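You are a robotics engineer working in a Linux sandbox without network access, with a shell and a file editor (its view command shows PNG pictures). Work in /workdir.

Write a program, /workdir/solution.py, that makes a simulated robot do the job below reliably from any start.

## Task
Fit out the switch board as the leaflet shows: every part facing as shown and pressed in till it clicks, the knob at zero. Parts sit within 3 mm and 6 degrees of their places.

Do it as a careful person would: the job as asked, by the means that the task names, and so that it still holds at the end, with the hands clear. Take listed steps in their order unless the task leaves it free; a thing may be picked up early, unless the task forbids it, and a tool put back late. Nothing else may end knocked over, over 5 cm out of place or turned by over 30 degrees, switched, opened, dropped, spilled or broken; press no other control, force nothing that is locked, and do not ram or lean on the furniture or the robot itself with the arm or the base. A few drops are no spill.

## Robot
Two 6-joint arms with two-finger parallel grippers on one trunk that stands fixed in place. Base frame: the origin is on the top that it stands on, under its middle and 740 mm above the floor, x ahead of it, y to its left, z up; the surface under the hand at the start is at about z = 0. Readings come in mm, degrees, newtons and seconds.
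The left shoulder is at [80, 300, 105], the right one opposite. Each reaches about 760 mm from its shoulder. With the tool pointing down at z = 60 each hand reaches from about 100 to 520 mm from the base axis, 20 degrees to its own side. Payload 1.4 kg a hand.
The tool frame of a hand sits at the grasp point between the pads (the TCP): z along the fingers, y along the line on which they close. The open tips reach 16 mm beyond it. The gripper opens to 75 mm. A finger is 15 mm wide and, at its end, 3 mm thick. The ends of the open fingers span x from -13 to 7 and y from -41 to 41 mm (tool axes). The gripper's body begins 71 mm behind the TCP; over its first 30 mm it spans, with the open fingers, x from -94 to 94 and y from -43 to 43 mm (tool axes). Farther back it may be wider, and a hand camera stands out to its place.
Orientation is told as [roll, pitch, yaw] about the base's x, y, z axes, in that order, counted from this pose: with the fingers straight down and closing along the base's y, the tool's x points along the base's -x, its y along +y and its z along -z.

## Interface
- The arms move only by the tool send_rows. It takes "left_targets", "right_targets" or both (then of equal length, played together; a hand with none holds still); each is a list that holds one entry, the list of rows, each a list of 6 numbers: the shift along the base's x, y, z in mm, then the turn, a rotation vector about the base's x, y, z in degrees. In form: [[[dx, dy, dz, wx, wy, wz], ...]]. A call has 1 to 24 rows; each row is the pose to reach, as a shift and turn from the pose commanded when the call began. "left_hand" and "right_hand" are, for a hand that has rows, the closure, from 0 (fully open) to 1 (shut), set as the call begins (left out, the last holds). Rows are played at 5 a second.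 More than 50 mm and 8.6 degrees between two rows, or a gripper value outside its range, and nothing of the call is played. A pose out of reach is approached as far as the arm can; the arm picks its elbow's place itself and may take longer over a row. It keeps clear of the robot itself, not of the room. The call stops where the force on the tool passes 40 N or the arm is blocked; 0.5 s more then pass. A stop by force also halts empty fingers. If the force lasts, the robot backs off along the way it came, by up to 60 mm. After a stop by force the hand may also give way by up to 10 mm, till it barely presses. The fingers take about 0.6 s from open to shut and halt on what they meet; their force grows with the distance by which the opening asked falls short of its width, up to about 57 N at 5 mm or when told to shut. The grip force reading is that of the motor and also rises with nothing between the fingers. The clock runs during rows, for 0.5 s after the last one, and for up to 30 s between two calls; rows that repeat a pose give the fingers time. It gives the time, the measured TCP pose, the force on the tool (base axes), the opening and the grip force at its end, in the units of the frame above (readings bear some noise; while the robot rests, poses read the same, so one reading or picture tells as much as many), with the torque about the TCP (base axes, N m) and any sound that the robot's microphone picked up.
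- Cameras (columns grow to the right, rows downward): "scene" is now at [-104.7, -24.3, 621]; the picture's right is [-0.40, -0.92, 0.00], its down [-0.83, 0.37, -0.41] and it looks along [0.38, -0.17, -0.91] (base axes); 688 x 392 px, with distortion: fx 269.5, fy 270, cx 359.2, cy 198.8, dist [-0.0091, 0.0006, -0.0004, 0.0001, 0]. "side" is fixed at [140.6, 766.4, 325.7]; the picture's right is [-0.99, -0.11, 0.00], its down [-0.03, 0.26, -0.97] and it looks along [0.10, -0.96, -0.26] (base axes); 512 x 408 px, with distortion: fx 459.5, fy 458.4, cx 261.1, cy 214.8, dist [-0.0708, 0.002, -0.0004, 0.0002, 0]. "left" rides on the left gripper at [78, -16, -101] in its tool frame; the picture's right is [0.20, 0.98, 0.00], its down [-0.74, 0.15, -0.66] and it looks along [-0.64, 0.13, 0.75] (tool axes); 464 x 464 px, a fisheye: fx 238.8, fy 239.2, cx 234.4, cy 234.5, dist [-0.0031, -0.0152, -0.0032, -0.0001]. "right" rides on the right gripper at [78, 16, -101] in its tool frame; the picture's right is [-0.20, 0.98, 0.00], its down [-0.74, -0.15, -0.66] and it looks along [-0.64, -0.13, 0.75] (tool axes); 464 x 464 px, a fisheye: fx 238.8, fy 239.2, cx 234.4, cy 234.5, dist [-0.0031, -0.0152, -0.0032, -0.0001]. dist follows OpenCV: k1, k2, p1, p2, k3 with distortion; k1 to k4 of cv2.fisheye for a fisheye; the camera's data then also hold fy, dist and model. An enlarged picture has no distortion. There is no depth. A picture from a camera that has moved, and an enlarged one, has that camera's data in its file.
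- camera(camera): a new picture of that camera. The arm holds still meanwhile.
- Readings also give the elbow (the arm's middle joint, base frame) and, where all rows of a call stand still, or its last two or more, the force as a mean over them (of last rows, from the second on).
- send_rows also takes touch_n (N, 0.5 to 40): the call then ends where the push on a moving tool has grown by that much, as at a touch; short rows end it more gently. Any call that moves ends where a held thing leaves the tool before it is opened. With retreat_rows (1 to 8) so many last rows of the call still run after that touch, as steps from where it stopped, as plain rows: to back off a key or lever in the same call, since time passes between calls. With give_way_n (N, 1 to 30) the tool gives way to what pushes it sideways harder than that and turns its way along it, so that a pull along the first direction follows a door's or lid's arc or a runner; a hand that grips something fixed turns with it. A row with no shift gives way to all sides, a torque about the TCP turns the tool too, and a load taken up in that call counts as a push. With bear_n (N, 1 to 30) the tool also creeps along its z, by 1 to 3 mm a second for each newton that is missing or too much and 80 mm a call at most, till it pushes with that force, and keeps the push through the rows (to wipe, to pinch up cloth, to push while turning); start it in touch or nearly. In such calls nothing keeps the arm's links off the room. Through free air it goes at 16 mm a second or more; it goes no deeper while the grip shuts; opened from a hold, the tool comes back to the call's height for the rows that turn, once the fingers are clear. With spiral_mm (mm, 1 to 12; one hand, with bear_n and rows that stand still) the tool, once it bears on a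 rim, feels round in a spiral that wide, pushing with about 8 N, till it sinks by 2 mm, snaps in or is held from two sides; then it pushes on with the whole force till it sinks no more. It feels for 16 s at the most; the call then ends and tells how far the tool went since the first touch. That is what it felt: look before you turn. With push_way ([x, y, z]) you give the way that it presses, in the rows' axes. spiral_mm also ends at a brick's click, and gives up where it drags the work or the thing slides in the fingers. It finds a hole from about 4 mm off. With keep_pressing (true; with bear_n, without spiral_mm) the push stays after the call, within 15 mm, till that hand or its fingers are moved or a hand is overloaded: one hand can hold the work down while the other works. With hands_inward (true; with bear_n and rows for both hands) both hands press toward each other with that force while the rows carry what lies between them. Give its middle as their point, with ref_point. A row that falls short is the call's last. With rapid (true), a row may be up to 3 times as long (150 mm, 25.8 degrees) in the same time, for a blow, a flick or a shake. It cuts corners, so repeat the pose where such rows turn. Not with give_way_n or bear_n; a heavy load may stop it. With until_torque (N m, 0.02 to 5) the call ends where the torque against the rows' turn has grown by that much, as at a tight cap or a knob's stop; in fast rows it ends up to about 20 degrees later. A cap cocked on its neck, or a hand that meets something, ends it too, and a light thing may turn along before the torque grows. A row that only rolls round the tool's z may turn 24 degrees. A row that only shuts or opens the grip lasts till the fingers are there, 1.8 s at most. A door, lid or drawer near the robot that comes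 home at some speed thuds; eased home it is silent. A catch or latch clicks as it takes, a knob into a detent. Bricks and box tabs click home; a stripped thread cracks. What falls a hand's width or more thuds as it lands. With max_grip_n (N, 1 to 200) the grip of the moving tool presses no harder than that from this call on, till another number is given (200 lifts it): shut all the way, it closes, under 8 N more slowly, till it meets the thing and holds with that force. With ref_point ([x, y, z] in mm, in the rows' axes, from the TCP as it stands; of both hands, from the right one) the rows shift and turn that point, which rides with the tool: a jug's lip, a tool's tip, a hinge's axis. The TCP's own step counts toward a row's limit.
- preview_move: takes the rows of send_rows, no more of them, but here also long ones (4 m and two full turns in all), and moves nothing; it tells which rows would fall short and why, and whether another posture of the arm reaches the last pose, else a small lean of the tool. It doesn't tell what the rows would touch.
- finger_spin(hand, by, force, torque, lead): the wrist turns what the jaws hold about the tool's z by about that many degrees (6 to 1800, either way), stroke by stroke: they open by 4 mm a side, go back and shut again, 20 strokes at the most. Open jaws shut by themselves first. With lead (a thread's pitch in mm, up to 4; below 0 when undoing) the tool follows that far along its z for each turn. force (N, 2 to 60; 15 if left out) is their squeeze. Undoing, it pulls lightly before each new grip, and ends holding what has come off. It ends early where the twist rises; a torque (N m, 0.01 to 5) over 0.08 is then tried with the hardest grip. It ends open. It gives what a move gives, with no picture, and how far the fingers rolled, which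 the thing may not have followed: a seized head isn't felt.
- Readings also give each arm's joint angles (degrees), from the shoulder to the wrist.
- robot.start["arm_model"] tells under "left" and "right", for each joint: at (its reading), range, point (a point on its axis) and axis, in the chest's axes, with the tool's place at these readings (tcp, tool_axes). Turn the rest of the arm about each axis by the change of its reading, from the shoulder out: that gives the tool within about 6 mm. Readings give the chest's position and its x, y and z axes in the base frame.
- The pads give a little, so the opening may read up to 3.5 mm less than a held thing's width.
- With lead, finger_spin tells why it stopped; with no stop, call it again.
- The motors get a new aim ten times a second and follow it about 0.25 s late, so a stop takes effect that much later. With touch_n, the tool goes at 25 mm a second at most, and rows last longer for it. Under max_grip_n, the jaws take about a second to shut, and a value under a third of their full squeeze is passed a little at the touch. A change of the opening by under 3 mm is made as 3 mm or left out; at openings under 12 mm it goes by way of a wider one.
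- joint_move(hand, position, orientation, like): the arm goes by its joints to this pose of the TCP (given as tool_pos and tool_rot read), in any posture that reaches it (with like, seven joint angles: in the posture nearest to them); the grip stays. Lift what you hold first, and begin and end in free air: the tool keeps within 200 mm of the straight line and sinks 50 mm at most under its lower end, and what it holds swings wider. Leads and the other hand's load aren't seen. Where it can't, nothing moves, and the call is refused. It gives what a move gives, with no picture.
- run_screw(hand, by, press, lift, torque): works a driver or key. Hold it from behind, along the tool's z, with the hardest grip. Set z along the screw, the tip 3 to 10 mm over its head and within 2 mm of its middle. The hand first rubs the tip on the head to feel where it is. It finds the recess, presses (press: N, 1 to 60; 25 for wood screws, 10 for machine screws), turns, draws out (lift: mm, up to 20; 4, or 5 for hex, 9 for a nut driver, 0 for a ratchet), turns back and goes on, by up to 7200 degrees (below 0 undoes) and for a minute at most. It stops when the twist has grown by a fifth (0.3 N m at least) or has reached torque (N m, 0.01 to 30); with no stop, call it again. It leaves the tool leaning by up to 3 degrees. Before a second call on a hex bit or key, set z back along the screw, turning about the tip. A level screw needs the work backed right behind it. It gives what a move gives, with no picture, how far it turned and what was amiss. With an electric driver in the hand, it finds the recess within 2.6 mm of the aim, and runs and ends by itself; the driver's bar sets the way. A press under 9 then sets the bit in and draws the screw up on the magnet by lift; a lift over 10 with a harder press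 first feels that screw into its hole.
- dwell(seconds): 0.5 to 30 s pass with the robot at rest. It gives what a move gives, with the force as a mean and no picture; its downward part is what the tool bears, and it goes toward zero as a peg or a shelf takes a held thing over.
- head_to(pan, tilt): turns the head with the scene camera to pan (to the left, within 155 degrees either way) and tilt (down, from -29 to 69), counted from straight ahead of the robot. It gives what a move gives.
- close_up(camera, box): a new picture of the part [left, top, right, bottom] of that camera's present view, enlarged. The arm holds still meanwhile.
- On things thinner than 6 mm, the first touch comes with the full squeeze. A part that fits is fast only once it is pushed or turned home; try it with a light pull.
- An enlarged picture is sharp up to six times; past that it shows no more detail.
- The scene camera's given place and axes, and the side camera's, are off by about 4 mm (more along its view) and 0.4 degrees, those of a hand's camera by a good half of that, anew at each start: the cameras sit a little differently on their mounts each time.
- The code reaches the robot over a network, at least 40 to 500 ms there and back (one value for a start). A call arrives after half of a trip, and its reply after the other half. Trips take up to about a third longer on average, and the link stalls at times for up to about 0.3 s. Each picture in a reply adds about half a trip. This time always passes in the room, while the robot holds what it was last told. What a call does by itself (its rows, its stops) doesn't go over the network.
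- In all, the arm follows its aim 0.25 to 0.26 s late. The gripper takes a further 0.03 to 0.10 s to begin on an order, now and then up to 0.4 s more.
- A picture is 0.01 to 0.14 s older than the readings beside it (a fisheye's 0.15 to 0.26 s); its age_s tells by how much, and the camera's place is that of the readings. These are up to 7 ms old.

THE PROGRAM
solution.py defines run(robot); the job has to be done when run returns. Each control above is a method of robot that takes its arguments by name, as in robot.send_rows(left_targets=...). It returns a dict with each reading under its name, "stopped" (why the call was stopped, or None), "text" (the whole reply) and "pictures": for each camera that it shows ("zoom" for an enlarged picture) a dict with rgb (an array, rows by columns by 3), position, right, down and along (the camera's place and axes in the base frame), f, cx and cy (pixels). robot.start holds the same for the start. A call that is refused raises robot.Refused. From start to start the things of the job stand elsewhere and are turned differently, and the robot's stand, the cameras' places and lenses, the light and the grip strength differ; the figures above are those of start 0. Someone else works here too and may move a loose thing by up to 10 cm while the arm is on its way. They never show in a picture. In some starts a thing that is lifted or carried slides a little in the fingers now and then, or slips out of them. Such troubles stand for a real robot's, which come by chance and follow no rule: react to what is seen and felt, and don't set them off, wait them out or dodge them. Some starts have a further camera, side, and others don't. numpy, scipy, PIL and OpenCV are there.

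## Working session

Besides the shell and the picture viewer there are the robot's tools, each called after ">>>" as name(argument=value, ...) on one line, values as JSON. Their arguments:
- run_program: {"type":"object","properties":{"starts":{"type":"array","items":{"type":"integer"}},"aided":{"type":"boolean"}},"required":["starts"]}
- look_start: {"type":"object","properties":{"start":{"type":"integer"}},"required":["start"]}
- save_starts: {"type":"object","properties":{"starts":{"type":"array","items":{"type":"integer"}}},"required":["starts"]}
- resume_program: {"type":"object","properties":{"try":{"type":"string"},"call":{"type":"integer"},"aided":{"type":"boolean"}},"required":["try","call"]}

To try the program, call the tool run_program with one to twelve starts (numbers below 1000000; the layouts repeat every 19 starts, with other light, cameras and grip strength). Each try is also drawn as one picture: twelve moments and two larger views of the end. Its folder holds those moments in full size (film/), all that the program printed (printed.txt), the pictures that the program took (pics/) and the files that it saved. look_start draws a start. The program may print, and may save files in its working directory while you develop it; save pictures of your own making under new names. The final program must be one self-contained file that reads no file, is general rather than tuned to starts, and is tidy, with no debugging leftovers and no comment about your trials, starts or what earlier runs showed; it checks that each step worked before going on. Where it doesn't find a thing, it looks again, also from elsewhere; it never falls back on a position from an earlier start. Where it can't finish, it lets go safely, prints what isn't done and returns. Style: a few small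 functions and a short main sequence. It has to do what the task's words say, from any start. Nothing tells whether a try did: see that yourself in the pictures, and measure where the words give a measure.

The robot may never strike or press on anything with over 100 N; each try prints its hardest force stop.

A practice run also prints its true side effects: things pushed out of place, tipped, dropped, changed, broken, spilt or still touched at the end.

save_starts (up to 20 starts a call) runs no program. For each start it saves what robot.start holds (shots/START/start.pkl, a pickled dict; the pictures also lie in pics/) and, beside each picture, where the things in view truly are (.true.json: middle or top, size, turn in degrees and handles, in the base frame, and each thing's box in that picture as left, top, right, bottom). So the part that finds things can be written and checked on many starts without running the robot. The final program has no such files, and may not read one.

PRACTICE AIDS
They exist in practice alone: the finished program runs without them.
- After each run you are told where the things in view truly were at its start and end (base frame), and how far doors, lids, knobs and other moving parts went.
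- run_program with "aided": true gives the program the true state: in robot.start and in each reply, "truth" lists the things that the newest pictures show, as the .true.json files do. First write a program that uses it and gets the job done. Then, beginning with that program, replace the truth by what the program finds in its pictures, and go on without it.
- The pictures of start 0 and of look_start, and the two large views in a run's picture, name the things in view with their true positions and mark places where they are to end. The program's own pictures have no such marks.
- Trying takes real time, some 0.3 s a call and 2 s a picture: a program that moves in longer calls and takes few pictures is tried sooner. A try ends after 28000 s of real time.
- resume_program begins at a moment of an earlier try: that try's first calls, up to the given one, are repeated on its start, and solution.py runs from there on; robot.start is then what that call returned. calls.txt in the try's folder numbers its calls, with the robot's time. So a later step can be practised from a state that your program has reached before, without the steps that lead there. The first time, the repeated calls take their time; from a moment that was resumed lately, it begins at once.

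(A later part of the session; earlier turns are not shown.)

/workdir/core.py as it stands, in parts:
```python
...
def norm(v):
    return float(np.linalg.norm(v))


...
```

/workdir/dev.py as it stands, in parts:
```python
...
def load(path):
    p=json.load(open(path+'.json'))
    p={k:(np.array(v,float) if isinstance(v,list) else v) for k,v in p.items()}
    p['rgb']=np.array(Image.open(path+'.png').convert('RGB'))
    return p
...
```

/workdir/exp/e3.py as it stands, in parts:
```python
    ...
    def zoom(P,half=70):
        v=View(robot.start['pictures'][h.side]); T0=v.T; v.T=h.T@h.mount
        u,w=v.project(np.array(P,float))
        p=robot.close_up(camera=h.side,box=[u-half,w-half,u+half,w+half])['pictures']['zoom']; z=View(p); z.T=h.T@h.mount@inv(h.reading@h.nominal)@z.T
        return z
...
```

```bash
cd /workdir && cat > /tmp/measure.py <<'E'
import sys,numpy as np
# order: box, sw(2.5,-1), sw(.5), sw(-.5), sw(-1.5), sw(-2.5), reg, socket, fuse, pilot, geyser, cover, knob, carrier, lamp
P=[(2.5,-1,33),(.5,1,33),(-.5,1,33),(-1.5,1,33),(-2.5,1,33),(2,1,36),(1,-1,31),(-2.5,-1,31),(-1.5,-1,32),(-.5,-1,33),(0,0,42),(2,1,56),(-2.5,-1,48.4),(1,-1,58)]
N='sw sw sw sw sw reg socket fuse pilot geyser cover knob carrier lamp'.split()
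for l in sys.stdin:
    if not l.strip(): continue
    s,r=l.split(':'); a=np.array(r.replace(';',' ').split(),float).reshape(15,4); b=a[0]; c,si=np.cos(np.radians(b[3])),np.sin(np.radians(b[3]))
    d=[np.linalg.norm([b[0]+c*x*22.5-si*y*34-p[0],b[1]+si*x*22.5+c*y*34-p[1],z-p[2]]) for (x,y,z),p in zip(P,a[1:])]
    t=np.abs(a[1:,3]-b[3]); dz=np.abs(a[1:,2]-[p[2] for p in P])
    print(s,'worst mm %.1f (%s)'%(max(d),N[np.argmax(d)]),'worst deg %.0f (%s)'%(t.max(),N[t.argmax()]),'worst dz %.1f'%dz.max())
E
python3 /tmp/measure.py <<'E'
342: 304 -138 19 -93;268 -193 33 -93;338 -151 33 -93;339 -128 33 -93;340 -106 33 -93;341 -83 33 -93;336 -184 36 -93;269 -159 31 -93;273 -80 31 -93;272 -103 32 -93;271 -125 33 -93;304 -138 42 -93;336 -184 56 -92;273 -80 48 -92;269 -159 58 -93
343: 340 -19 19 -90;306 -76 33 -90;374 -31 33 -90;374 -8 33 -90;374 14 33 -90;374 37 33 -90;374 -64 36 -90;306 -42 31 -90;306 37 31 -90;306 14 32 -90;306 -8 33 -90;340 -19 42 -90;374 -64 56 -90;306 37 49 -90;306 -42 58 -90
344: 386 -75 19 -49;397 -140 33 -50;419 -62 33 -50;404 -44 33 -50;390 -27 33 -49;375 -10 33 -49;441 -87 36 -50;375 -114 31 -50;323 -54 31 -49;338 -72 32 -49;353 -89 33 -49;386 -75 42 -50;441 -87 56 -49;323 -54 48 -50;375 -114 58 -50
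345: 356 7 19 -89;322 -50 33 -90;390 -4 33 -89;390 18 33 -90;390 41 33 -90;389 63 33 -89;390 -38 36 -89;322 -16 31 -90;321 63 31 -89;322 40 32 -90;322 18 33 -89;356 7 42 -89;390 -38 56 -89;321 62 48 -89;322 -16 58 -89
346: 290 30 19 -90;256 -26 33 -90;324 19 33 -90;324 41 33 -90;324 64 33 -90;324 86 33 -90;324 -15 36 -90;256 7 31 -90;256 86 31 -91;256 64 32 -90;256 41 33 -90;290 30 42 -90;324 -15 56 -89;256 86 48 -92;256 7 58 -90
347: 311 -136 19 -91;276 -191 33 -91;345 -148 33 -91;345 -125 33 -91;346 -103 33 -91;346 -80 33 -92;344 -182 36 -92;277 -158 31 -91;278 -79 31 -91;278 -102 32 -91;277 -124 33 -91;311 -136 42 -91;344 -182 56 -91;278 -79 48 -86;277 -158 58 -91
348: 375 -117 19 -88;342 -175 33 -88;409 -128 33 -88;408 -105 33 -88;408 -83 33 -88;407 -60 33 -88;410 -161 36 -88;341 -141 31 -88;339 -62 31 -88;340 -85 32 -88;340 -107 33 -88;375 -117 42 -89;410 -161 56 -88;339 -62 48 -89;341 -141 58 -88
349: 338 -19 19 -90;304 -75 33 -90;372 -31 33 -90;372 -8 33 -90;372 14 33 -90;372 37 33 -90;372 -64 36 -90;304 -42 31 -90;304 37 31 -90;304 15 32 -90;304 -8 33 -90;338 -19 42 -90;372 -64 56 -89;304 37 48 -90;304 -42 58 -90
350: 396 25 19 -94;358 -29 33 -94;429 12 33 -94;430 34 33 -94;432 57 33 -94;433 79 33 -94;427 -22 36 -94;360 5 31 -93;365 84 31 -94;364 61 32 -94;363 39 33 -94;396 25 42 -94;427 -22 56 -94;365 84 49 -92;360 5 58 -94
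351: 340 31 19 -90;306 -26 33 -90;374 19 33 -90;374 42 33 -90;374 64 33 -90;374 87 33 -90;374 -14 36 -90;306 8 31 -89;306 87 31 -90;306 64 32 -90;306 42 33 -90;340 31 42 -90;374 -14 56 -89;306 87 48 -89;306 8 58 -90
352: 319 -191 19 -92;283 -246 33 -92;353 -203 33 -92;354 -181 33 -92;355 -158 33 -92;355 -136 33 -92;352 -237 36 -92;285 -212 31 -92;287 -133 31 -92;287 -156 32 -92;286 -178 33 -92;319 -191 42 -92;352 -237 56 -92;287 -133 49 -90;285 -212 58 -93
353: 333 -2 19 -93;296 -57 33 -93;367 -15 33 -93;368 7 33 -93;369 30 33 -93;370 52 33 -93;365 -49 36 -94;298 -23 31 -93;302 56 31 -93;301 33 32 -93;300 11 33 -93;333 -2 42 -93;365 -49 56 -93;302 55 48 -93;298 -23 58 -92
E
head -5 runs/033_start343/calls.txt; grep -c . runs/033_start343/calls.txt
```

```text
342 worst mm 1.1 (sw) worst deg 1 (knob) worst dz 0.4
343 worst mm 0.8 (sw) worst deg 0 (sw) worst dz 0.6
344 worst mm 1.0 (carrier) worst deg 1 (sw) worst dz 0.4
345 worst mm 1.0 (sw) worst deg 1 (sw) worst dz 0.4
346 worst mm 0.5 (socket) worst deg 2 (carrier) worst dz 0.4
347 worst mm 0.6 (sw) worst deg 5 (carrier) worst dz 0.4
348 worst mm 1.2 (sw) worst deg 1 (cover) worst dz 0.4
349 worst mm 0.8 (sw) worst deg 1 (knob) worst dz 0.4
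350 worst mm 1.3 (carrier) worst deg 2 (carrier) worst dz 0.6
351 worst mm 0.8 (sw) worst deg 1 (socket) worst dz 0.4
352 worst mm 1.0 (sw) worst deg 2 (carrier) worst dz 0.6
353 worst mm 1.0 (carrier) worst deg 1 (reg) worst dz 0.4
1 2.9 s send_rows
2 5.5 s send_rows
3 6.8 s head_to
4 7.0 s camera
5 9.9 s close_up
593
```

>>> run_program(starts=[354,355,356,357,358,359,360,361,362,363,364,365])

```text
start 354: the program ran to its end; ended at 1116 s after 731 calls; force stops 0; side effects: none; picture: runs/034_start354/film.png
truly, at the start (base frame, mm): surface box middle [369.0, -48.0, 19.0], turned -103.0 degrees; switch module middle [449.0, 334.0, 23.0], turned -91.0 degrees; switch module middle [448.0, 290.0, 23.0], turned -91.0 degrees; switch module middle [448.0, 246.0, 23.0], turned -91.0 degrees; switch module middle [447.0, 202.0, 23.0], turned -91.0 degrees; switch module middle [447.0, 158.0, 23.0], turned -91.0 degrees; fan regulator module middle [367.0, 203.0, 26.0], turned -91.0 degrees; socket module middle [369.0, 327.0, 21.0], turned -91.0 degrees; fuse module middle [288.0, 294.0, 21.0], turned -91.0 degrees; pilot lamp module middle [289.0, 338.0, 22.0], turned -91.0 degrees; geyser switch module middle [368.0, 265.0, 23.0], turned -91.0 degrees; cover plate middle [320.0, -321.0, 28.0], turned -96.0 degrees; regulator knob middle [438.0, -333.0, 13.0], turned -96.0 degrees; fuse carrier middle [288.0, 248.0, 21.0], turned -91.0 degrees; night lamp middle [287.0, 178.0, 32.0], turned -91.0 degrees; module tray middle [368.0, 247.0, 11.0], turned -91.0 degrees
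truly, at the end (base frame, mm): surface box middle [369.0, -49.0, 19.0], turned -103.0 degrees; switch module middle [324.0, -96.0, 33.0], turned -103.0 degrees; switch module middle [400.0, -68.0, 33.0], turned -103.0 degrees; switch module middle [405.0, -46.0, 33.0], turned -103.0 degrees; switch module middle [410.0, -24.0, 33.0], turned -103.0 degrees; switch module middle [415.0, -2.0, 33.0], turned -103.0 degrees; fan regulator module middle [392.0, -100.0, 36.0], turned -103.0 degrees; socket module middle [331.0, -63.0, 31.0], turned -103.0 degrees; fuse module middle [349.0, 14.0, 31.0], turned -103.0 degrees; pilot lamp module middle [344.0, -8.0, 32.0], turned -103.0 degrees; geyser switch module middle [339.0, -30.0, 33.0], turned -103.0 degrees; cover plate middle [369.0, -49.0, 42.0], turned -103.0 degrees; regulator knob middle [392.0, -100.0, 56.0], turned -103.0 degrees; fuse carrier middle [349.0, 14.0, 48.0], turned -103.0 degrees; night lamp middle [331.0, -63.0, 58.0], turned -103.0 degrees; cover plate tray middle [340.0, -323.0, 12.0], turned -96.0 degrees
All parts have clicked home.

start 355: the program ran to its end; ended at 1293 s after 775 calls; force stops 0; side effects: none; picture: runs/034_start355/film.png
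truly, at the start (base frame, mm): surface box middle [340.0, -120.0, 19.0], turned -90.0 degrees; switch module middle [440.0, 233.0, 23.0], turned -90.0 degrees; switch module middle [440.0, 189.0, 23.0], turned -90.0 degrees; switch module middle [440.0, 145.0, 23.0], turned -90.0 degrees; switch module middle [440.0, 101.0, 23.0], turned -90.0 degrees; switch module middle [440.0, 57.0, 23.0], turned -90.0 degrees; fan regulator module middle [360.0, 101.0, 26.0], turned -90.0 degrees; socket module middle [360.0, 225.0, 21.0], turned -90.0 degrees; fuse module middle [280.0, 191.0, 21.0], turned -90.0 degrees; pilot lamp module middle [280.0, 235.0, 22.0], turned -90.0 degrees; geyser switch module middle [360.0, 163.0, 23.0], turned -90.0 degrees; cover plate middle [347.0, -391.0, 28.0], turned -80.0 degrees; regulator knob middle [464.0, -371.0, 13.0], turned -80.0 degrees; fuse carrier middle [280.0, 145.0, 21.0], turned -90.0 degrees; night lamp middle [280.0, 75.0, 32.0], turned -90.0 degrees; cover plate tray middle [367.0, -388.0, 12.0], turned -80.0 degrees
truly, at the end (base frame, mm): surface box middle [339.0, -120.0, 19.0], turned -90.0 degrees; switch module middle [305.0, -176.0, 33.0], turned -90.0 degrees; switch module middle [373.0, -131.0, 33.0], turned -90.0 degrees; switch module middle [373.0, -109.0, 33.0], turned -90.0 degrees; switch module middle [373.0, -86.0, 33.0], turned -90.0 degrees; switch module middle [373.0, -64.0, 33.0], turned -90.0 degrees; fan regulator module middle [373.0, -165.0, 36.0], turned -91.0 degrees; socket module middle [305.0, -142.0, 31.0], turned -90.0 degrees; fuse module middle [305.0, -64.0, 31.0], turned -90.0 degrees; pilot lamp module middle [305.0, -86.0, 32.0], turned -90.0 degrees; geyser switch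 module middle [305.0, -109.0, 33.0], turned -90.0 degrees; cover plate middle [339.0, -120.0, 42.0], turned -90.0 degrees; regulator knob middle [373.0, -165.0, 56.0], turned -90.0 degrees; fuse carrier middle [305.0, -64.0, 48.0], turned -91.0 degrees; night lamp middle [305.0, -142.0, 58.0], turned -90.0 degrees; cover plate tray middle [367.0, -388.0, 12.0], turned -80.0 degrees
All parts have clicked home.

start 356: the program ran to its end; ended at 1015 s after 699 calls; force stops 0; side effects: none; picture: runs/034_start356/film.png
truly, at the start (base frame, mm): surface box middle [358.0, -37.0, 19.0], turned -94.0 degrees; switch module middle [440.0, 333.0, 23.0], turned -90.0 degrees; switch module middle [440.0, 289.0, 23.0], turned -90.0 degrees; switch module middle [440.0, 245.0, 23.0], turned -90.0 degrees; switch module middle [440.0, 201.0, 23.0], turned -90.0 degrees; switch module middle [440.0, 157.0, 23.0], turned -90.0 degrees; fan regulator module middle [360.0, 201.0, 26.0], turned -90.0 degrees; socket module middle [360.0, 325.0, 21.0], turned -90.0 degrees; fuse module middle [280.0, 291.0, 21.0], turned -90.0 degrees; pilot lamp module middle [280.0, 335.0, 22.0], turned -90.0 degrees; geyser switch module middle [360.0, 263.0, 23.0], turned -90.0 degrees; cover plate middle [323.0, -318.0, 28.0], turned -78.0 degrees; regulator knob middle [439.0, -294.0, 13.0], turned -78.0 degrees; fuse carrier middle [280.0, 245.0, 21.0], turned -90.0 degrees; night lamp middle [280.0, 175.0, 32.0], turned -90.0 degrees; module tray middle [360.0, 245.0, 11.0], turned -90.0 degrees
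truly, at the end (base frame, mm): surface box middle [356.0, -38.0, 19.0], turned -95.0 degrees; switch module middle [318.0, -92.0, 33.0], turned -95.0 degrees; switch module middle [389.0, -52.0, 33.0], turned -95.0 degrees; switch module middle [391.0, -30.0, 33.0], turned -95.0 degrees; switch module middle [393.0, -7.0, 33.0], turned -95.0 degrees; switch module middle [394.0, 15.0, 33.0], turned -95.0 degrees; fan regulator module middle [386.0, -86.0, 36.0], turned -95.0 degrees; socket module middle [320.0, -58.0, 31.0], turned -95.0 degrees; fuse module middle [327.0, 21.0, 31.0], turned -96.0 degrees; pilot lamp module middle [325.0, -2.0, 32.0], turned -95.0 degrees; geyser switch module middle [323.0, -24.0, 33.0], turned -95.0 degrees; cover plate middle [356.0, -38.0, 42.0], turned -95.0 degrees; regulator knob middle [386.0, -86.0, 56.0], turned -94.0 degrees; fuse carrier middle [327.0, 21.0, 48.0], turned -94.0 degrees; night lamp middle [320.0, -58.0, 58.0], turned -94.0 degrees; cover plate tray middle [343.0, -314.0, 12.0], turned -78.0 degrees
All parts have clicked home.

start 357: the program ran to its end; ended at 949 s after 662 calls; force stops 0; side effects: none; picture: runs/034_start357/film.png
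truly, at the start (base frame, mm): surface box middle [349.0, 24.0, 19.0], turned -93.0 degrees; switch module middle [440.0, 383.0, 23.0], turned -90.0 degrees; switch module middle [440.0, 339.0, 23.0], turned -90.0 degrees; switch module middle [440.0, 295.0, 23.0], turned -90.0 degrees; switch module middle [440.0, 251.0, 23.0], turned -90.0 degrees; switch module middle [440.0, 207.0, 23.0], turned -90.0 degrees; fan regulator module middle [360.0, 251.0, 26.0], turned -90.0 degrees; socket module middle [360.0, 375.0, 21.0], turned -90.0 degrees; fuse module middle [280.0, 341.0, 21.0], turned -90.0 degrees; pilot lamp module middle [280.0, 385.0, 22.0], turned -90.0 degrees; geyser switch module middle [360.0, 313.0, 23.0], turned -90.0 degrees; cover plate middle [325.0, -275.0, 28.0], turned -122.0 degrees; regulator knob middle [425.0, -337.0, 13.0], turned -122.0 degrees; fuse carrier middle [280.0, 295.0, 21.0], turned -90.0 degrees; night lamp middle [280.0, 225.0, 32.0], turned -90.0 degrees; module tray middle [360.0, 295.0, 11.0], turned -90.0 degrees
truly, at the end (base frame, mm): surface box middle [347.0, 24.0, 19.0], turned -93.0 degrees; switch module middle [310.0, -31.0, 33.0], turned -93.0 degrees; switch module middle [380.0, 11.0, 33.0], turned -93.0 degrees; switch module middle [381.0, 33.0, 33.0], turned -93.0 degrees; switch module middle [383.0, 56.0, 33.0], turned -93.0 degrees; switch module middle [384.0, 78.0, 33.0], turned -93.0 degrees; fan regulator module middle [379.0, -23.0, 36.0], turned -93.0 degrees; socket module middle [312.0, 3.0, 31.0], turned -93.0 degrees; fuse module middle [316.0, 81.0, 31.0], turned -93.0 degrees; pilot lamp module middle [315.0, 59.0, 32.0], turned -93.0 degrees; geyser switch module middle [314.0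, 36.0, 33.0], turned -93.0 degrees; cover plate middle [347.0, 24.0, 42.0], turned -92.0 degrees; regulator knob middle [379.0, -23.0, 56.0], turned -92.0 degrees; fuse carrier middle [316.0, 81.0, 48.0], turned -91.0 degrees; night lamp middle [312.0, 3.0, 58.0], turned -92.0 degrees; cover plate tray middle [341.0, -285.0, 12.0], turned -122.0 degrees
All parts have clicked home.

start 358: the program ran to its end; ended at 1296 s after 659 calls; force stops 0; side effects: none; picture: runs/034_start358/film.png
truly, at the start (base frame, mm): surface box middle [342.0, -72.0, 19.0], turned -91.0 degrees; switch module middle [440.0, 283.0, 23.0], turned -90.0 degrees; switch module middle [440.0, 239.0, 23.0], turned -90.0 degrees; switch module middle [440.0, 195.0, 23.0], turned -90.0 degrees; switch module middle [440.0, 151.0, 23.0], turned -90.0 degrees; switch module middle [440.0, 107.0, 23.0], turned -90.0 degrees; fan regulator module middle [360.0, 151.0, 26.0], turned -90.0 degrees; socket module middle [360.0, 275.0, 21.0], turned -90.0 degrees; fuse module middle [280.0, 241.0, 21.0], turned -90.0 degrees; pilot lamp module middle [280.0, 285.0, 22.0], turned -90.0 degrees; geyser switch module middle [360.0, 213.0, 23.0], turned -90.0 degrees; cover plate middle [351.0, -340.0, 28.0], turned -85.0 degrees; regulator knob middle [469.0, -329.0, 13.0], turned -85.0 degrees; fuse carrier middle [280.0, 195.0, 21.0], turned -90.0 degrees; night lamp middle [280.0, 125.0, 32.0], turned -90.0 degrees; cover plate tray middle [371.0, -338.0, 12.0], turned -85.0 degrees
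truly, at the end (base frame, mm): surface box middle [342.0, -72.0, 19.0], turned -91.0 degrees; switch module middle [307.0, -127.0, 33.0], turned -91.0 degrees; switch module middle [376.0, -84.0, 33.0], turned -91.0 degrees; switch module middle [376.0, -61.0, 33.0], turned -91.0 degrees; switch module middle [376.0, -39.0, 33.0], turned -91.0 degrees; switch module middle [377.0, -16.0, 33.0], turned -91.0 degrees; fan regulator module middle [375.0, -118.0, 36.0], turned -91.0 degrees; socket module middle [307.0, -94.0, 31.0], turned -91.0 degrees; fuse module middle [309.0, -15.0, 31.0], turned -92.0 degrees; pilot lamp module middle [309.0, -37.0, 32.0], turned -91.0 degrees; geyser switch module middle [308.0, -60.0, 33.0], turned -91.0 degrees; cover plate middle [342.0, -72.0, 42.0], turned -91.0 degrees; regulator knob middle [375.0, -118.0, 56.0], turned -91.0 degrees; fuse carrier middle [309.0, -15.0, 48.0], turned -91.0 degrees; night lamp middle [307.0, -94.0, 58.0], turned -92.0 degrees; cover plate tray middle [371.0, -338.0, 12.0], turned -85.0 degrees
the switch isn't where it was
All parts have clicked home.

start 359: the program ran to its end; ended at 1860 s after 846 calls; force stops 0; side effects: none; picture: runs/034_start359/film.png
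truly, at the start (base frame, mm): surface box middle [360.0, -122.0, 19.0], turned -90.0 degrees; switch module middle [440.0, 233.0, 23.0], turned -90.0 degrees; switch module middle [440.0, 189.0, 23.0], turned -90.0 degrees; switch module middle [440.0, 145.0, 23.0], turned -90.0 degrees; switch module middle [440.0, 101.0, 23.0], turned -90.0 degrees; switch module middle [440.0, 57.0, 23.0], turned -90.0 degrees; fan regulator module middle [360.0, 101.0, 26.0], turned -90.0 degrees; socket module middle [360.0, 225.0, 21.0], turned -90.0 degrees; fuse module middle [280.0, 191.0, 21.0], turned -90.0 degrees; pilot lamp module middle [280.0, 235.0, 22.0], turned -90.0 degrees; geyser switch module middle [360.0, 163.0, 23.0], turned -90.0 degrees; cover plate middle [338.0, -424.0, 28.0], turned -97.0 degrees; regulator knob middle [455.0, -437.0, 13.0], turned -97.0 degrees; fuse carrier middle [280.0, 145.0, 21.0], turned -90.0 degrees; night lamp middle [280.0, 75.0, 32.0], turned -90.0 degrees; cover plate tray middle [358.0, -426.0, 12.0], turned -97.0 degrees
truly, at the end (base frame, mm): surface box middle [361.0, -122.0, 19.0], turned -90.0 degrees; switch module middle [395.0, -134.0, 33.0], turned -90.0 degrees; switch module middle [395.0, -111.0, 33.0], turned -90.0 degrees; switch module middle [395.0, -89.0, 33.0], turned -90.0 degrees; switch module middle [327.0, -178.0, 33.0], turned -90.0 degrees; switch module middle [395.0, -66.0, 33.0], turned -90.0 degrees; fan regulator module middle [395.0, -168.0, 36.0], turned -90.0 degrees; socket module middle [327.0, -145.0, 31.0], turned -91.0 degrees; fuse module middle [327.0, -66.0, 31.0], turned -90.0 degrees; pilot lamp module middle [327.0, -88.0, 32.0], turned -90.0 degrees; geyser switch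 module middle [327.0, -111.0, 33.0], turned -91.0 degrees; cover plate middle [361.0, -122.0, 42.0], turned -90.0 degrees; regulator knob middle [395.0, -168.0, 56.0], turned -89.0 degrees; fuse carrier middle [327.0, -66.0, 48.0], turned -90.0 degrees; night lamp middle [327.0, -145.0, 58.0], turned -91.0 degrees; cover plate tray middle [358.0, -426.0, 12.0], turned -97.0 degrees
the switch isn't where it was
the switch has been turned and is looked at anew
All parts have clicked home.

start 360: the program ran to its end; ended at 1145 s after 719 calls; force stops 0; side effects: none; picture: runs/034_start360/film.png
truly, at the start (base frame, mm): surface box middle [381.0, -61.0, 19.0], turned -84.0 degrees; switch module middle [440.0, 283.0, 23.0], turned -90.0 degrees; switch module middle [440.0, 239.0, 23.0], turned -90.0 degrees; switch module middle [440.0, 195.0, 23.0], turned -90.0 degrees; switch module middle [440.0, 151.0, 23.0], turned -90.0 degrees; switch module middle [440.0, 107.0, 23.0], turned -90.0 degrees; fan regulator module middle [360.0, 151.0, 26.0], turned -90.0 degrees; socket module middle [360.0, 275.0, 21.0], turned -90.0 degrees; fuse module middle [280.0, 241.0, 21.0], turned -90.0 degrees; pilot lamp module middle [280.0, 285.0, 22.0], turned -90.0 degrees; geyser switch module middle [360.0, 213.0, 23.0], turned -90.0 degrees; cover plate middle [325.0, -362.0, 28.0], turned -77.0 degrees; regulator knob middle [440.0, -334.0, 13.0], turned -77.0 degrees; fuse carrier middle [280.0, 195.0, 21.0], turned -90.0 degrees; night lamp middle [280.0, 125.0, 32.0], turned -90.0 degrees; cover plate tray middle [345.0, -357.0, 12.0], turned -77.0 degrees
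truly, at the end (base frame, mm): surface box middle [382.0, -60.0, 19.0], turned -84.0 degrees; switch module middle [354.0, -120.0, 33.0], turned -84.0 degrees; switch module middle [417.0, -68.0, 33.0], turned -84.0 degrees; switch module middle [414.0, -45.0, 33.0], turned -84.0 degrees; switch module middle [412.0, -23.0, 33.0], turned -84.0 degrees; switch module middle [410.0, -1.0, 33.0], turned -84.0 degrees; fan regulator module middle [420.0, -101.0, 36.0], turned -85.0 degrees; socket module middle [350.0, -86.0, 31.0], turned -84.0 degrees; fuse module middle [342.0, -8.0, 31.0], turned -84.0 degrees; pilot lamp module middle [344.0, -30.0, 32.0], turned -84.0 degrees; geyser switch module middle [347.0, -53.0, 33.0], turned -84.0 degrees; cover plate middle [382.0, -60.0, 42.0], turned -85.0 degrees; regulator knob middle [420.0, -101.0, 56.0], turned -84.0 degrees; fuse carrier middle [342.0, -8.0, 48.0], turned -84.0 degrees; night lamp middle [350.0, -86.0, 58.0], turned -84.0 degrees; cover plate tray middle [345.0, -357.0, 12.0], turned -77.0 degrees
the fuse isn't where it was
All parts have clicked home.

start 361: the program ran to its end; ended at 1001 s after 653 calls; force stops 0; side effects: none; picture: runs/034_start361/film.png
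truly, at the start (base frame, mm): surface box middle [304.0, -138.0, 19.0], turned -93.0 degrees; switch module middle [390.0, 233.0, 23.0], turned -90.0 degrees; switch module middle [390.0, 189.0, 23.0], turned -90.0 degrees; switch module middle [390.0, 145.0, 23.0], turned -90.0 degrees; switch module middle [390.0, 101.0, 23.0], turned -90.0 degrees; switch module middle [390.0, 57.0, 23.0], turned -90.0 degrees; fan regulator module middle [310.0, 101.0, 26.0], turned -90.0 degrees; socket module middle [310.0, 225.0, 21.0], turned -90.0 degrees; fuse module middle [230.0, 191.0, 21.0], turned -90.0 degrees; pilot lamp module middle [230.0, 235.0, 22.0], turned -90.0 degrees; geyser switch module middle [310.0, 163.0, 23.0], turned -90.0 degrees; cover plate middle [290.0, -394.0, 28.0], turned -86.0 degrees; regulator knob middle [408.0, -386.0, 13.0], turned -86.0 degrees; fuse carrier middle [230.0, 145.0, 21.0], turned -90.0 degrees; night lamp middle [230.0, 75.0, 32.0], turned -90.0 degrees; cover plate tray middle [310.0, -392.0, 12.0], turned -86.0 degrees
truly, at the end (base frame, mm): surface box middle [305.0, -138.0, 19.0], turned -93.0 degrees; switch module middle [269.0, -193.0, 33.0], turned -93.0 degrees; switch module middle [339.0, -151.0, 33.0], turned -93.0 degrees; switch module middle [340.0, -129.0, 33.0], turned -93.0 degrees; switch module middle [341.0, -106.0, 33.0], turned -93.0 degrees; switch module middle [342.0, -84.0, 33.0], turned -93.0 degrees; fan regulator module middle [337.0, -185.0, 36.0], turned -93.0 degrees; socket module middle [270.0, -159.0, 31.0], turned -93.0 degrees; fuse module middle [274.0, -80.0, 31.0], turned -93.0 degrees; pilot lamp module middle [273.0, -103.0, 32.0], turned -93.0 degrees; geyser switch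 module middle [272.0, -125.0, 33.0], turned -93.0 degrees; cover plate middle [305.0, -138.0, 42.0], turned -93.0 degrees; regulator knob middle [337.0, -185.0, 56.0], turned -93.0 degrees; fuse carrier middle [274.0, -80.0, 48.0], turned -103.0 degrees; night lamp middle [270.0, -159.0, 58.0], turned -93.0 degrees; cover plate tray middle [310.0, -392.0, 12.0], turned -86.0 degrees
All parts have clicked home.

start 362: the program ran to its end; ended at 1002 s after 624 calls; force stops 0; side effects: none; picture: runs/034_start362/film.png
truly, at the start (base frame, mm): surface box middle [340.0, -20.0, 19.0], turned -90.0 degrees; switch module middle [440.0, 333.0, 23.0], turned -90.0 degrees; switch module middle [440.0, 289.0, 23.0], turned -90.0 degrees; switch module middle [440.0, 245.0, 23.0], turned -90.0 degrees; switch module middle [440.0, 201.0, 23.0], turned -90.0 degrees; switch module middle [440.0, 157.0, 23.0], turned -90.0 degrees; fan regulator module middle [360.0, 201.0, 26.0], turned -90.0 degrees; socket module middle [360.0, 325.0, 21.0], turned -90.0 degrees; fuse module middle [280.0, 291.0, 21.0], turned -90.0 degrees; pilot lamp module middle [280.0, 335.0, 22.0], turned -90.0 degrees; geyser switch module middle [360.0, 263.0, 23.0], turned -90.0 degrees; cover plate middle [363.0, -264.0, 28.0], turned -90.0 degrees; regulator knob middle [481.0, -265.0, 13.0], turned -90.0 degrees; fuse carrier middle [280.0, 245.0, 21.0], turned -90.0 degrees; night lamp middle [280.0, 175.0, 32.0], turned -90.0 degrees; cover plate tray middle [383.0, -264.0, 12.0], turned -90.0 degrees
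truly, at the end (base frame, mm): surface box middle [339.0, -20.0, 19.0], turned -90.0 degrees; switch module middle [305.0, -77.0, 33.0], turned -90.0 degrees; switch module middle [373.0, -31.0, 33.0], turned -90.0 degrees; switch module middle [373.0, -9.0, 33.0], turned -90.0 degrees; switch module middle [373.0, 14.0, 33.0], turned -90.0 degrees; switch module middle [373.0, 36.0, 33.0], turned -90.0 degrees; fan regulator module middle [373.0, -65.0, 36.0], turned -90.0 degrees; socket module middle [305.0, -43.0, 31.0], turned -90.0 degrees; fuse module middle [305.0, 36.0, 31.0], turned -89.0 degrees; pilot lamp module middle [305.0, 13.0, 32.0], turned -90.0 degrees; geyser switch module middle [305.0, -9.0, 33.0], turned -90.0 degrees; cover plate middle [339.0, -20.0, 42.0], turned -90.0 degrees; regulator knob middle [373.0, -65.0, 56.0], turned -90.0 degrees; fuse carrier middle [305.0, 36.0, 48.0], turned -89.0 degrees; night lamp middle [305.0, -43.0, 58.0], turned -90.0 degrees; cover plate tray middle [383.0, -264.0, 12.0], turned -90.0 degrees
All parts have clicked home.

start 363: the program ran to its end; ended at 1155 s after 729 calls; force stops 0; side effects: none; picture: runs/034_start363/film.png
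truly, at the start (base frame, mm): surface box middle [385.0, -76.0, 19.0], turned -49.0 degrees; switch module middle [182.0, 228.0, 23.0], turned -45.0 degrees; switch module middle [213.0, 197.0, 23.0], turned -45.0 degrees; switch module middle [244.0, 166.0, 23.0], turned -45.0 degrees; switch module middle [275.0, 135.0, 23.0], turned -45.0 degrees; switch module middle [306.0, 104.0, 23.0], turned -45.0 degrees; fan regulator module middle [218.0, 78.0, 26.0], turned -45.0 degrees; socket module middle [131.0, 166.0, 21.0], turned -45.0 degrees; fuse module middle [98.0, 86.0, 21.0], turned -45.0 degrees; pilot lamp module middle [67.0, 117.0, 22.0], turned -45.0 degrees; geyser switch module middle [175.0, 122.0, 23.0], turned -45.0 degrees; cover plate middle [568.0, -304.0, 28.0], turned -39.0 degrees; regulator knob middle [643.0, -213.0, 13.0], turned -39.0 degrees; fuse carrier middle [131.0, 53.0, 21.0], turned -45.0 degrees; night lamp middle [180.0, 4.0, 32.0], turned -45.0 degrees; cover plate tray middle [580.0, -289.0, 12.0], turned -39.0 degrees
truly, at the end (base frame, mm): surface box middle [386.0, -74.0, 19.0], turned -50.0 degrees; switch module middle [396.0, -139.0, 33.0], turned -50.0 degrees; switch module middle [419.0, -61.0, 33.0], turned -50.0 degrees; switch module middle [404.0, -44.0, 33.0], turned -50.0 degrees; switch module middle [390.0, -27.0, 33.0], turned -50.0 degrees; switch module middle [375.0, -9.0, 33.0], turned -50.0 degrees; fan regulator module middle [441.0, -87.0, 36.0], turned -49.0 degrees; socket module middle [374.0, -114.0, 31.0], turned -50.0 degrees; fuse module middle [323.0, -54.0, 31.0], turned -50.0 degrees; pilot lamp module middle [338.0, -71.0, 32.0], turned -50.0 degrees; geyser switch module middle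 [353.0, -88.0, 33.0], turned -50.0 degrees; cover plate middle [386.0, -74.0, 42.0], turned -50.0 degrees; regulator knob middle [441.0, -87.0, 56.0], turned -50.0 degrees; fuse carrier middle [324.0, -53.0, 48.0], turned -51.0 degrees; night lamp middle [374.0, -114.0, 58.0], turned -50.0 degrees; fan housing tray middle [233.0, 375.0, -159.0], turned -45.0 degrees
the switch isn't where it was
All parts have clicked home.

start 364: the program ran to its end; ended at 850 s after 621 calls; force stops 0; side effects: none; picture: runs/034_start364/film.png
truly, at the start (base frame, mm): surface box middle [356.0, 5.0, 19.0], turned -90.0 degrees; switch module middle [440.0, 383.0, 23.0], turned -90.0 degrees; switch module middle [440.0, 339.0, 23.0], turned -90.0 degrees; switch module middle [440.0, 295.0, 23.0], turned -90.0 degrees; switch module middle [440.0, 251.0, 23.0], turned -90.0 degrees; switch module middle [440.0, 207.0, 23.0], turned -90.0 degrees; fan regulator module middle [360.0, 251.0, 26.0], turned -90.0 degrees; socket module middle [360.0, 375.0, 21.0], turned -90.0 degrees; fuse module middle [280.0, 341.0, 21.0], turned -90.0 degrees; pilot lamp module middle [280.0, 385.0, 22.0], turned -90.0 degrees; geyser switch module middle [360.0, 313.0, 23.0], turned -90.0 degrees; cover plate middle [342.0, -269.0, 28.0], turned -91.0 degrees; regulator knob middle [460.0, -271.0, 13.0], turned -91.0 degrees; fuse carrier middle [280.0, 295.0, 21.0], turned -90.0 degrees; night lamp middle [280.0, 225.0, 32.0], turned -90.0 degrees; module tray middle [360.0, 295.0, 11.0], turned -90.0 degrees
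truly, at the end (base frame, mm): surface box middle [355.0, 6.0, 19.0], turned -89.0 degrees; switch module middle [322.0, -51.0, 33.0], turned -89.0 degrees; switch module middle [389.0, -5.0, 33.0], turned -89.0 degrees; switch module middle [389.0, 18.0, 33.0], turned -89.0 degrees; switch module middle [389.0, 40.0, 33.0], turned -89.0 degrees; switch module middle [389.0, 63.0, 33.0], turned -90.0 degrees; fan regulator module middle [390.0, -39.0, 36.0], turned -90.0 degrees; socket module middle [322.0, -17.0, 31.0], turned -90.0 degrees; fuse module middle [321.0, 62.0, 31.0], turned -90.0 degrees; pilot lamp module middle [321.0, 39.0, 32.0], turned -89.0 degrees; geyser switch module middle [321.0, 17.0, 33.0], turned -89.0 degrees; cover plate middle [355.0, 6.0, 42.0], turned -90.0 degrees; regulator knob middle [390.0, -39.0, 56.0], turned -88.0 degrees; fuse carrier middle [321.0, 62.0, 48.0], turned -90.0 degrees; night lamp middle [322.0, -17.0, 58.0], turned -90.0 degrees; module tray middle [361.0, 295.0, 11.0], turned -90.0 degrees
All parts have clicked home.

start 365: the program ran to its end; ended at 1042 s after 588 calls; force stops 0; side effects: none; picture: runs/034_start365/film.png
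truly, at the start (base frame, mm): surface box middle [290.0, 30.0, 19.0], turned -90.0 degrees; switch module middle [390.0, 383.0, 23.0], turned -90.0 degrees; switch module middle [390.0, 339.0, 23.0], turned -90.0 degrees; switch module middle [390.0, 295.0, 23.0], turned -90.0 degrees; switch module middle [390.0, 251.0, 23.0], turned -90.0 degrees; switch module middle [390.0, 207.0, 23.0], turned -90.0 degrees; fan regulator module middle [310.0, 251.0, 26.0], turned -90.0 degrees; socket module middle [310.0, 375.0, 21.0], turned -90.0 degrees; fuse module middle [230.0, 341.0, 21.0], turned -90.0 degrees; pilot lamp module middle [230.0, 385.0, 22.0], turned -90.0 degrees; geyser switch module middle [310.0, 313.0, 23.0], turned -90.0 degrees; cover plate middle [302.0, -239.0, 28.0], turned -97.0 degrees; regulator knob middle [419.0, -254.0, 13.0], turned -97.0 degrees; fuse carrier middle [230.0, 295.0, 21.0], turned -90.0 degrees; night lamp middle [230.0, 225.0, 32.0], turned -90.0 degrees; module tray middle [310.0, 295.0, 11.0], turned -90.0 degrees
truly, at the end (base frame, mm): surface box middle [290.0, 30.0, 19.0], turned -90.0 degrees; switch module middle [256.0, -26.0, 33.0], turned -90.0 degrees; switch module middle [324.0, 19.0, 33.0], turned -90.0 degrees; switch module middle [324.0, 41.0, 33.0], turned -90.0 degrees; switch module middle [324.0, 64.0, 33.0], turned -90.0 degrees; switch module middle [324.0, 86.0, 33.0], turned -90.0 degrees; fan regulator module middle [324.0, -15.0, 36.0], turned -90.0 degrees; socket module middle [256.0, 8.0, 31.0], turned -90.0 degrees; fuse module middle [256.0, 86.0, 31.0], turned -90.0 degrees; pilot lamp module middle [256.0, 64.0, 32.0], turned -90.0 degrees; geyser switch module middle [256.0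, 41.0, 33.0], turned -90.0 degrees; cover plate middle [290.0, 30.0, 42.0], turned -90.0 degrees; regulator knob middle [324.0, -15.0, 56.0], turned -89.0 degrees; fuse carrier middle [256.0, 86.0, 49.0], turned -94.0 degrees; night lamp middle [256.0, 8.0, 58.0], turned -90.0 degrees; module tray middle [309.0, 295.0, 11.0], turned -90.0 degrees
All parts have clicked home.
```

```bash
cd /workdir && ls exp && ls runs/034_start361/pics | wc -l && ls runs/034_start361/pics | tail -60 | tr '\n' ' '; cat exp/sab.py | head -40
```

```text
aid.py
common.py
drop.py
e1.py
e2.py
e3.py
e4.py
e5.py
e6.py
k.py
knob.py
leaf.py
sab.py
standup.py
toppress.py
trace.py
548
633_zoom.json 633_zoom.png 635_right.json 635_right.png 636_zoom.json 636_zoom.png 645_right.json 645_right.png 647_right.json 647_right.png 649_right.json 649_right.png 652_zoom.json 652_zoom.png 654_right.json 654_right.png 655_zoom.json 655_zoom.png 657_right.json 657_right.png 658_zoom.json 658_zoom.png 660_right.json 660_right.png 661_zoom.json 661_zoom.png 663_right.json 663_right.png 664_zoom.json 664_zoom.png 673_right.json 673_right.png 675_right.json 675_right.png 677_right.json 677_right.png 679_right.json 679_right.png 682_zoom.json 682_zoom.png 684_right.json 684_right.png 685_zoom.json 685_zoom.png 687_right.json 687_right.png 688_zoom.json 688_zoom.png 690_right.json 690_right.png 691_zoom.json 691_zoom.png 693_right.json 693_right.png 694_zoom.json 694_zoom.png 696_right.json 696_right.png 697_zoom.json 697_zoom.png 
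def sabotage(job, count=3, kinds=None):
    seed=int(abs(job.robot.start["left_tool_pos"][0])*1000+abs(job.robot.start["right_tool_pos"][2])*77)
    rng=np.random.default_rng(seed)
    job.persist(lambda: None)
    pool=kinds or ["socket","regulator","lamp","switch","geyser","pilot","fuse","carrier","knob","socket","regulator","lamp"]
    done=[]
    for kind in rng.permutation(pool):
        if kind in done: continue
        if len(done)==count: break
        def one():
            part=min([t for t in job.things if t.kind==kind],key=lambda t:norm(t.T[:2,3]-job.box.T[:2,3]))
            ch=next(job.grasps(part,[],EASY),None)
            if not ch: return
            home=part.T.copy()
            job.pick(part,*ch); hand=ch[0]
            for _ in range(60):
                k=rng.uniform(0.1,0.8); xy=home[:2,3]*(1-k)+np.array([170,-40])*k+rng.normal(size=2)*20
                if job.box.gap([*xy,0])<15 and rng.random()<0.9: continue
                if any(t.gap([*xy,0])<25 for t in job.things if t is not part and t.kind in HANDLING and t.kind!='cover'): continue
                T=moved(at_height(hand.T,100),np.r_[xy-hand.T[:2,3],0,0,0,rng.uniform(-40,40)])
                a=rng.uniform(0,6.3); T=moved(T,np.r_[0,0,0,np.array([np.cos(a),np.sin(a),0])*rng.uniform(35,55),][:6])
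                if lean_of(T@DOWN)<48 and hand.reaches(T,30) and hand.stays_clear([T]): break
            else: return job.set_down(hand,home)
            hand.travel(T); hand.move(T)
            print('DROP',kind,(hand.T@hand.grip)[:3,3],lean_of(hand.T@hand.grip))
            hand.held=None; hand.jaws(70); job.things.remove(part); done.append(kind)
        try: one()
        except Mishap as m: print('sab',m)
    job.use(None)
    return done
```

View /workdir/runs/034_start359/film.png

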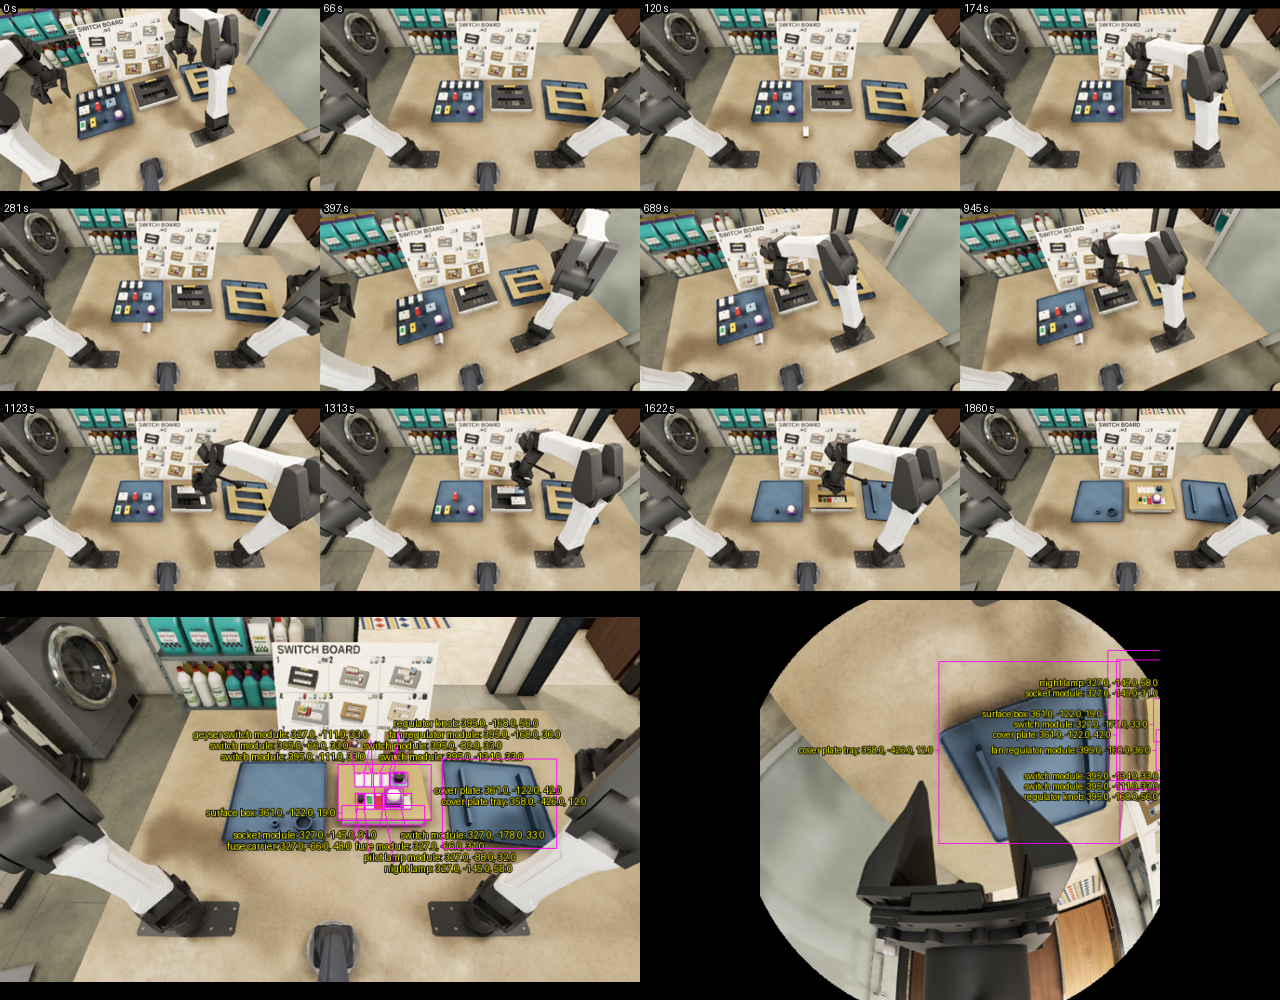

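```bash
cd /workdir && cat exp/aid.py | head -30; python3 - <<'E'
import json,glob
f=sorted(glob.glob('shots/*/pics/*right*.true.json')+glob.glob('shots/*/pics/*scene*.true.json'))[0]
d=json.load(open(f)); print(f); 
for t in (d if isinstance(d,list) else d.get('things',d)):
    if 'carrier' in str(t): print(t)
E
python3 - <<'E'
import cv2,glob,numpy as np,re
fs=sorted(glob.glob('/workdir/runs/034_start361/pics/*zoom.png'),key=lambda f:int(f.split('/')[-1].split('_')[0]))
fs=[f for f in fs if 590<int(f.split('/')[-1].split('_')[0])<642]
print([f.split('/')[-1] for f in fs])
ims=[cv2.resize(cv2.imread(f),(400,400)) for f in fs[:8]]
while len(ims)%4: ims.append(ims[0]*0)
cv2.imwrite('/workdir/pics/m1.png',np.vstack([np.hstack(ims[i:i+4]) for i in range(0,len(ims),4)]))
E
```

```text
def _survey(self):
    self.robot.head_to(pan=0,tilt=55)
    r=self.robot.camera(camera='scene'); self.things=true_things(r); self.box=[t for t in self.things if t.kind=='box'][0]
    self.taken=[(pose(o['centre'],o['yaw']),np.array(o['size'][:2])/2) for o in r['truth'] if 'tray' in o['name'] or 'box' in o['name']]
    self.things+=[Thing('tray',pose(o['centre'][:2]+[0],o['yaw'])) for o in r['truth'] if 'tray' in o['name']]
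    print([t.kind for t in self.things],len(self.taken))
    v=View(r['pictures']['scene'])
    for t in [self.box]+[t for t in self.things if t.kind in('cover','geyser')]:
        u,w=v.project(t.T[:3,3]); u=np.clip(u,85,688-85); w=np.clip(w,75,392-75)
        self.robot.close_up(camera='scene',box=[u-80,w-70,u+80,w+70])
def _confirm(self,hand,part):
    print('   match',round(part.match,2),part.seen)
    if part.match<.5:
        now=[t for t in true_things(self.robot.camera(camera='scene'))+true_things(self.robot.camera(camera=hand.side)) if t.kind==part.kind and all(o is part or norm(o.T[:2,3]-t.T[:2,3])>12 for o in self.things if o.kind==part.kind)]
        if now:
            t=min(now,key=lambda t:norm(t.T[:3,3]-part.T[:3,3])); d=step_to(part.T,t.T); print('   truth',d)
            if norm(d[:2])>6: part.T=t.T; raise Mishap('moved')
Job.survey,Job.confirm=_survey,_confirm

def _record(self,kind):
    h=self.busy; part=min((t for t in self.things if t.kind==kind),key=lambda t:norm(t.T[:3,3]-h.T[:3,3])); print('lost at',part.T[:3,3])
    self.things.remove(part); h.jaws(70); look(h,self.things); h.rise(); look(h,self.things); self.park(h)
    r=self.robot.camera(camera='scene'); print([o for o in r['truth'] if KIND.get(o['name'])==kind])
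    u,w=View(r['pictures']['scene']).project(part.T[:3,3]*[1,1,0]); u=np.clip(u,85,688-85); w=np.clip(w,75,392-75)
    self.robot.close_up(camera='scene',box=[u-80,w-70,u+80,w+70])
Job.record=_record
shots/0/pics/000_right.true.json
{'name': 'fuse carrier', 'centre': [230.0, 145.0, 21.0], 'size': [17.0, 17.0, 30.0], 'yaw': -90.0, 'tilt': 0, 'foot_top_z': [6.0, 36.0]}
['620_zoom.png', '623_zoom.png', '627_zoom.png', '630_zoom.png', '633_zoom.png', '636_zoom.png']
```

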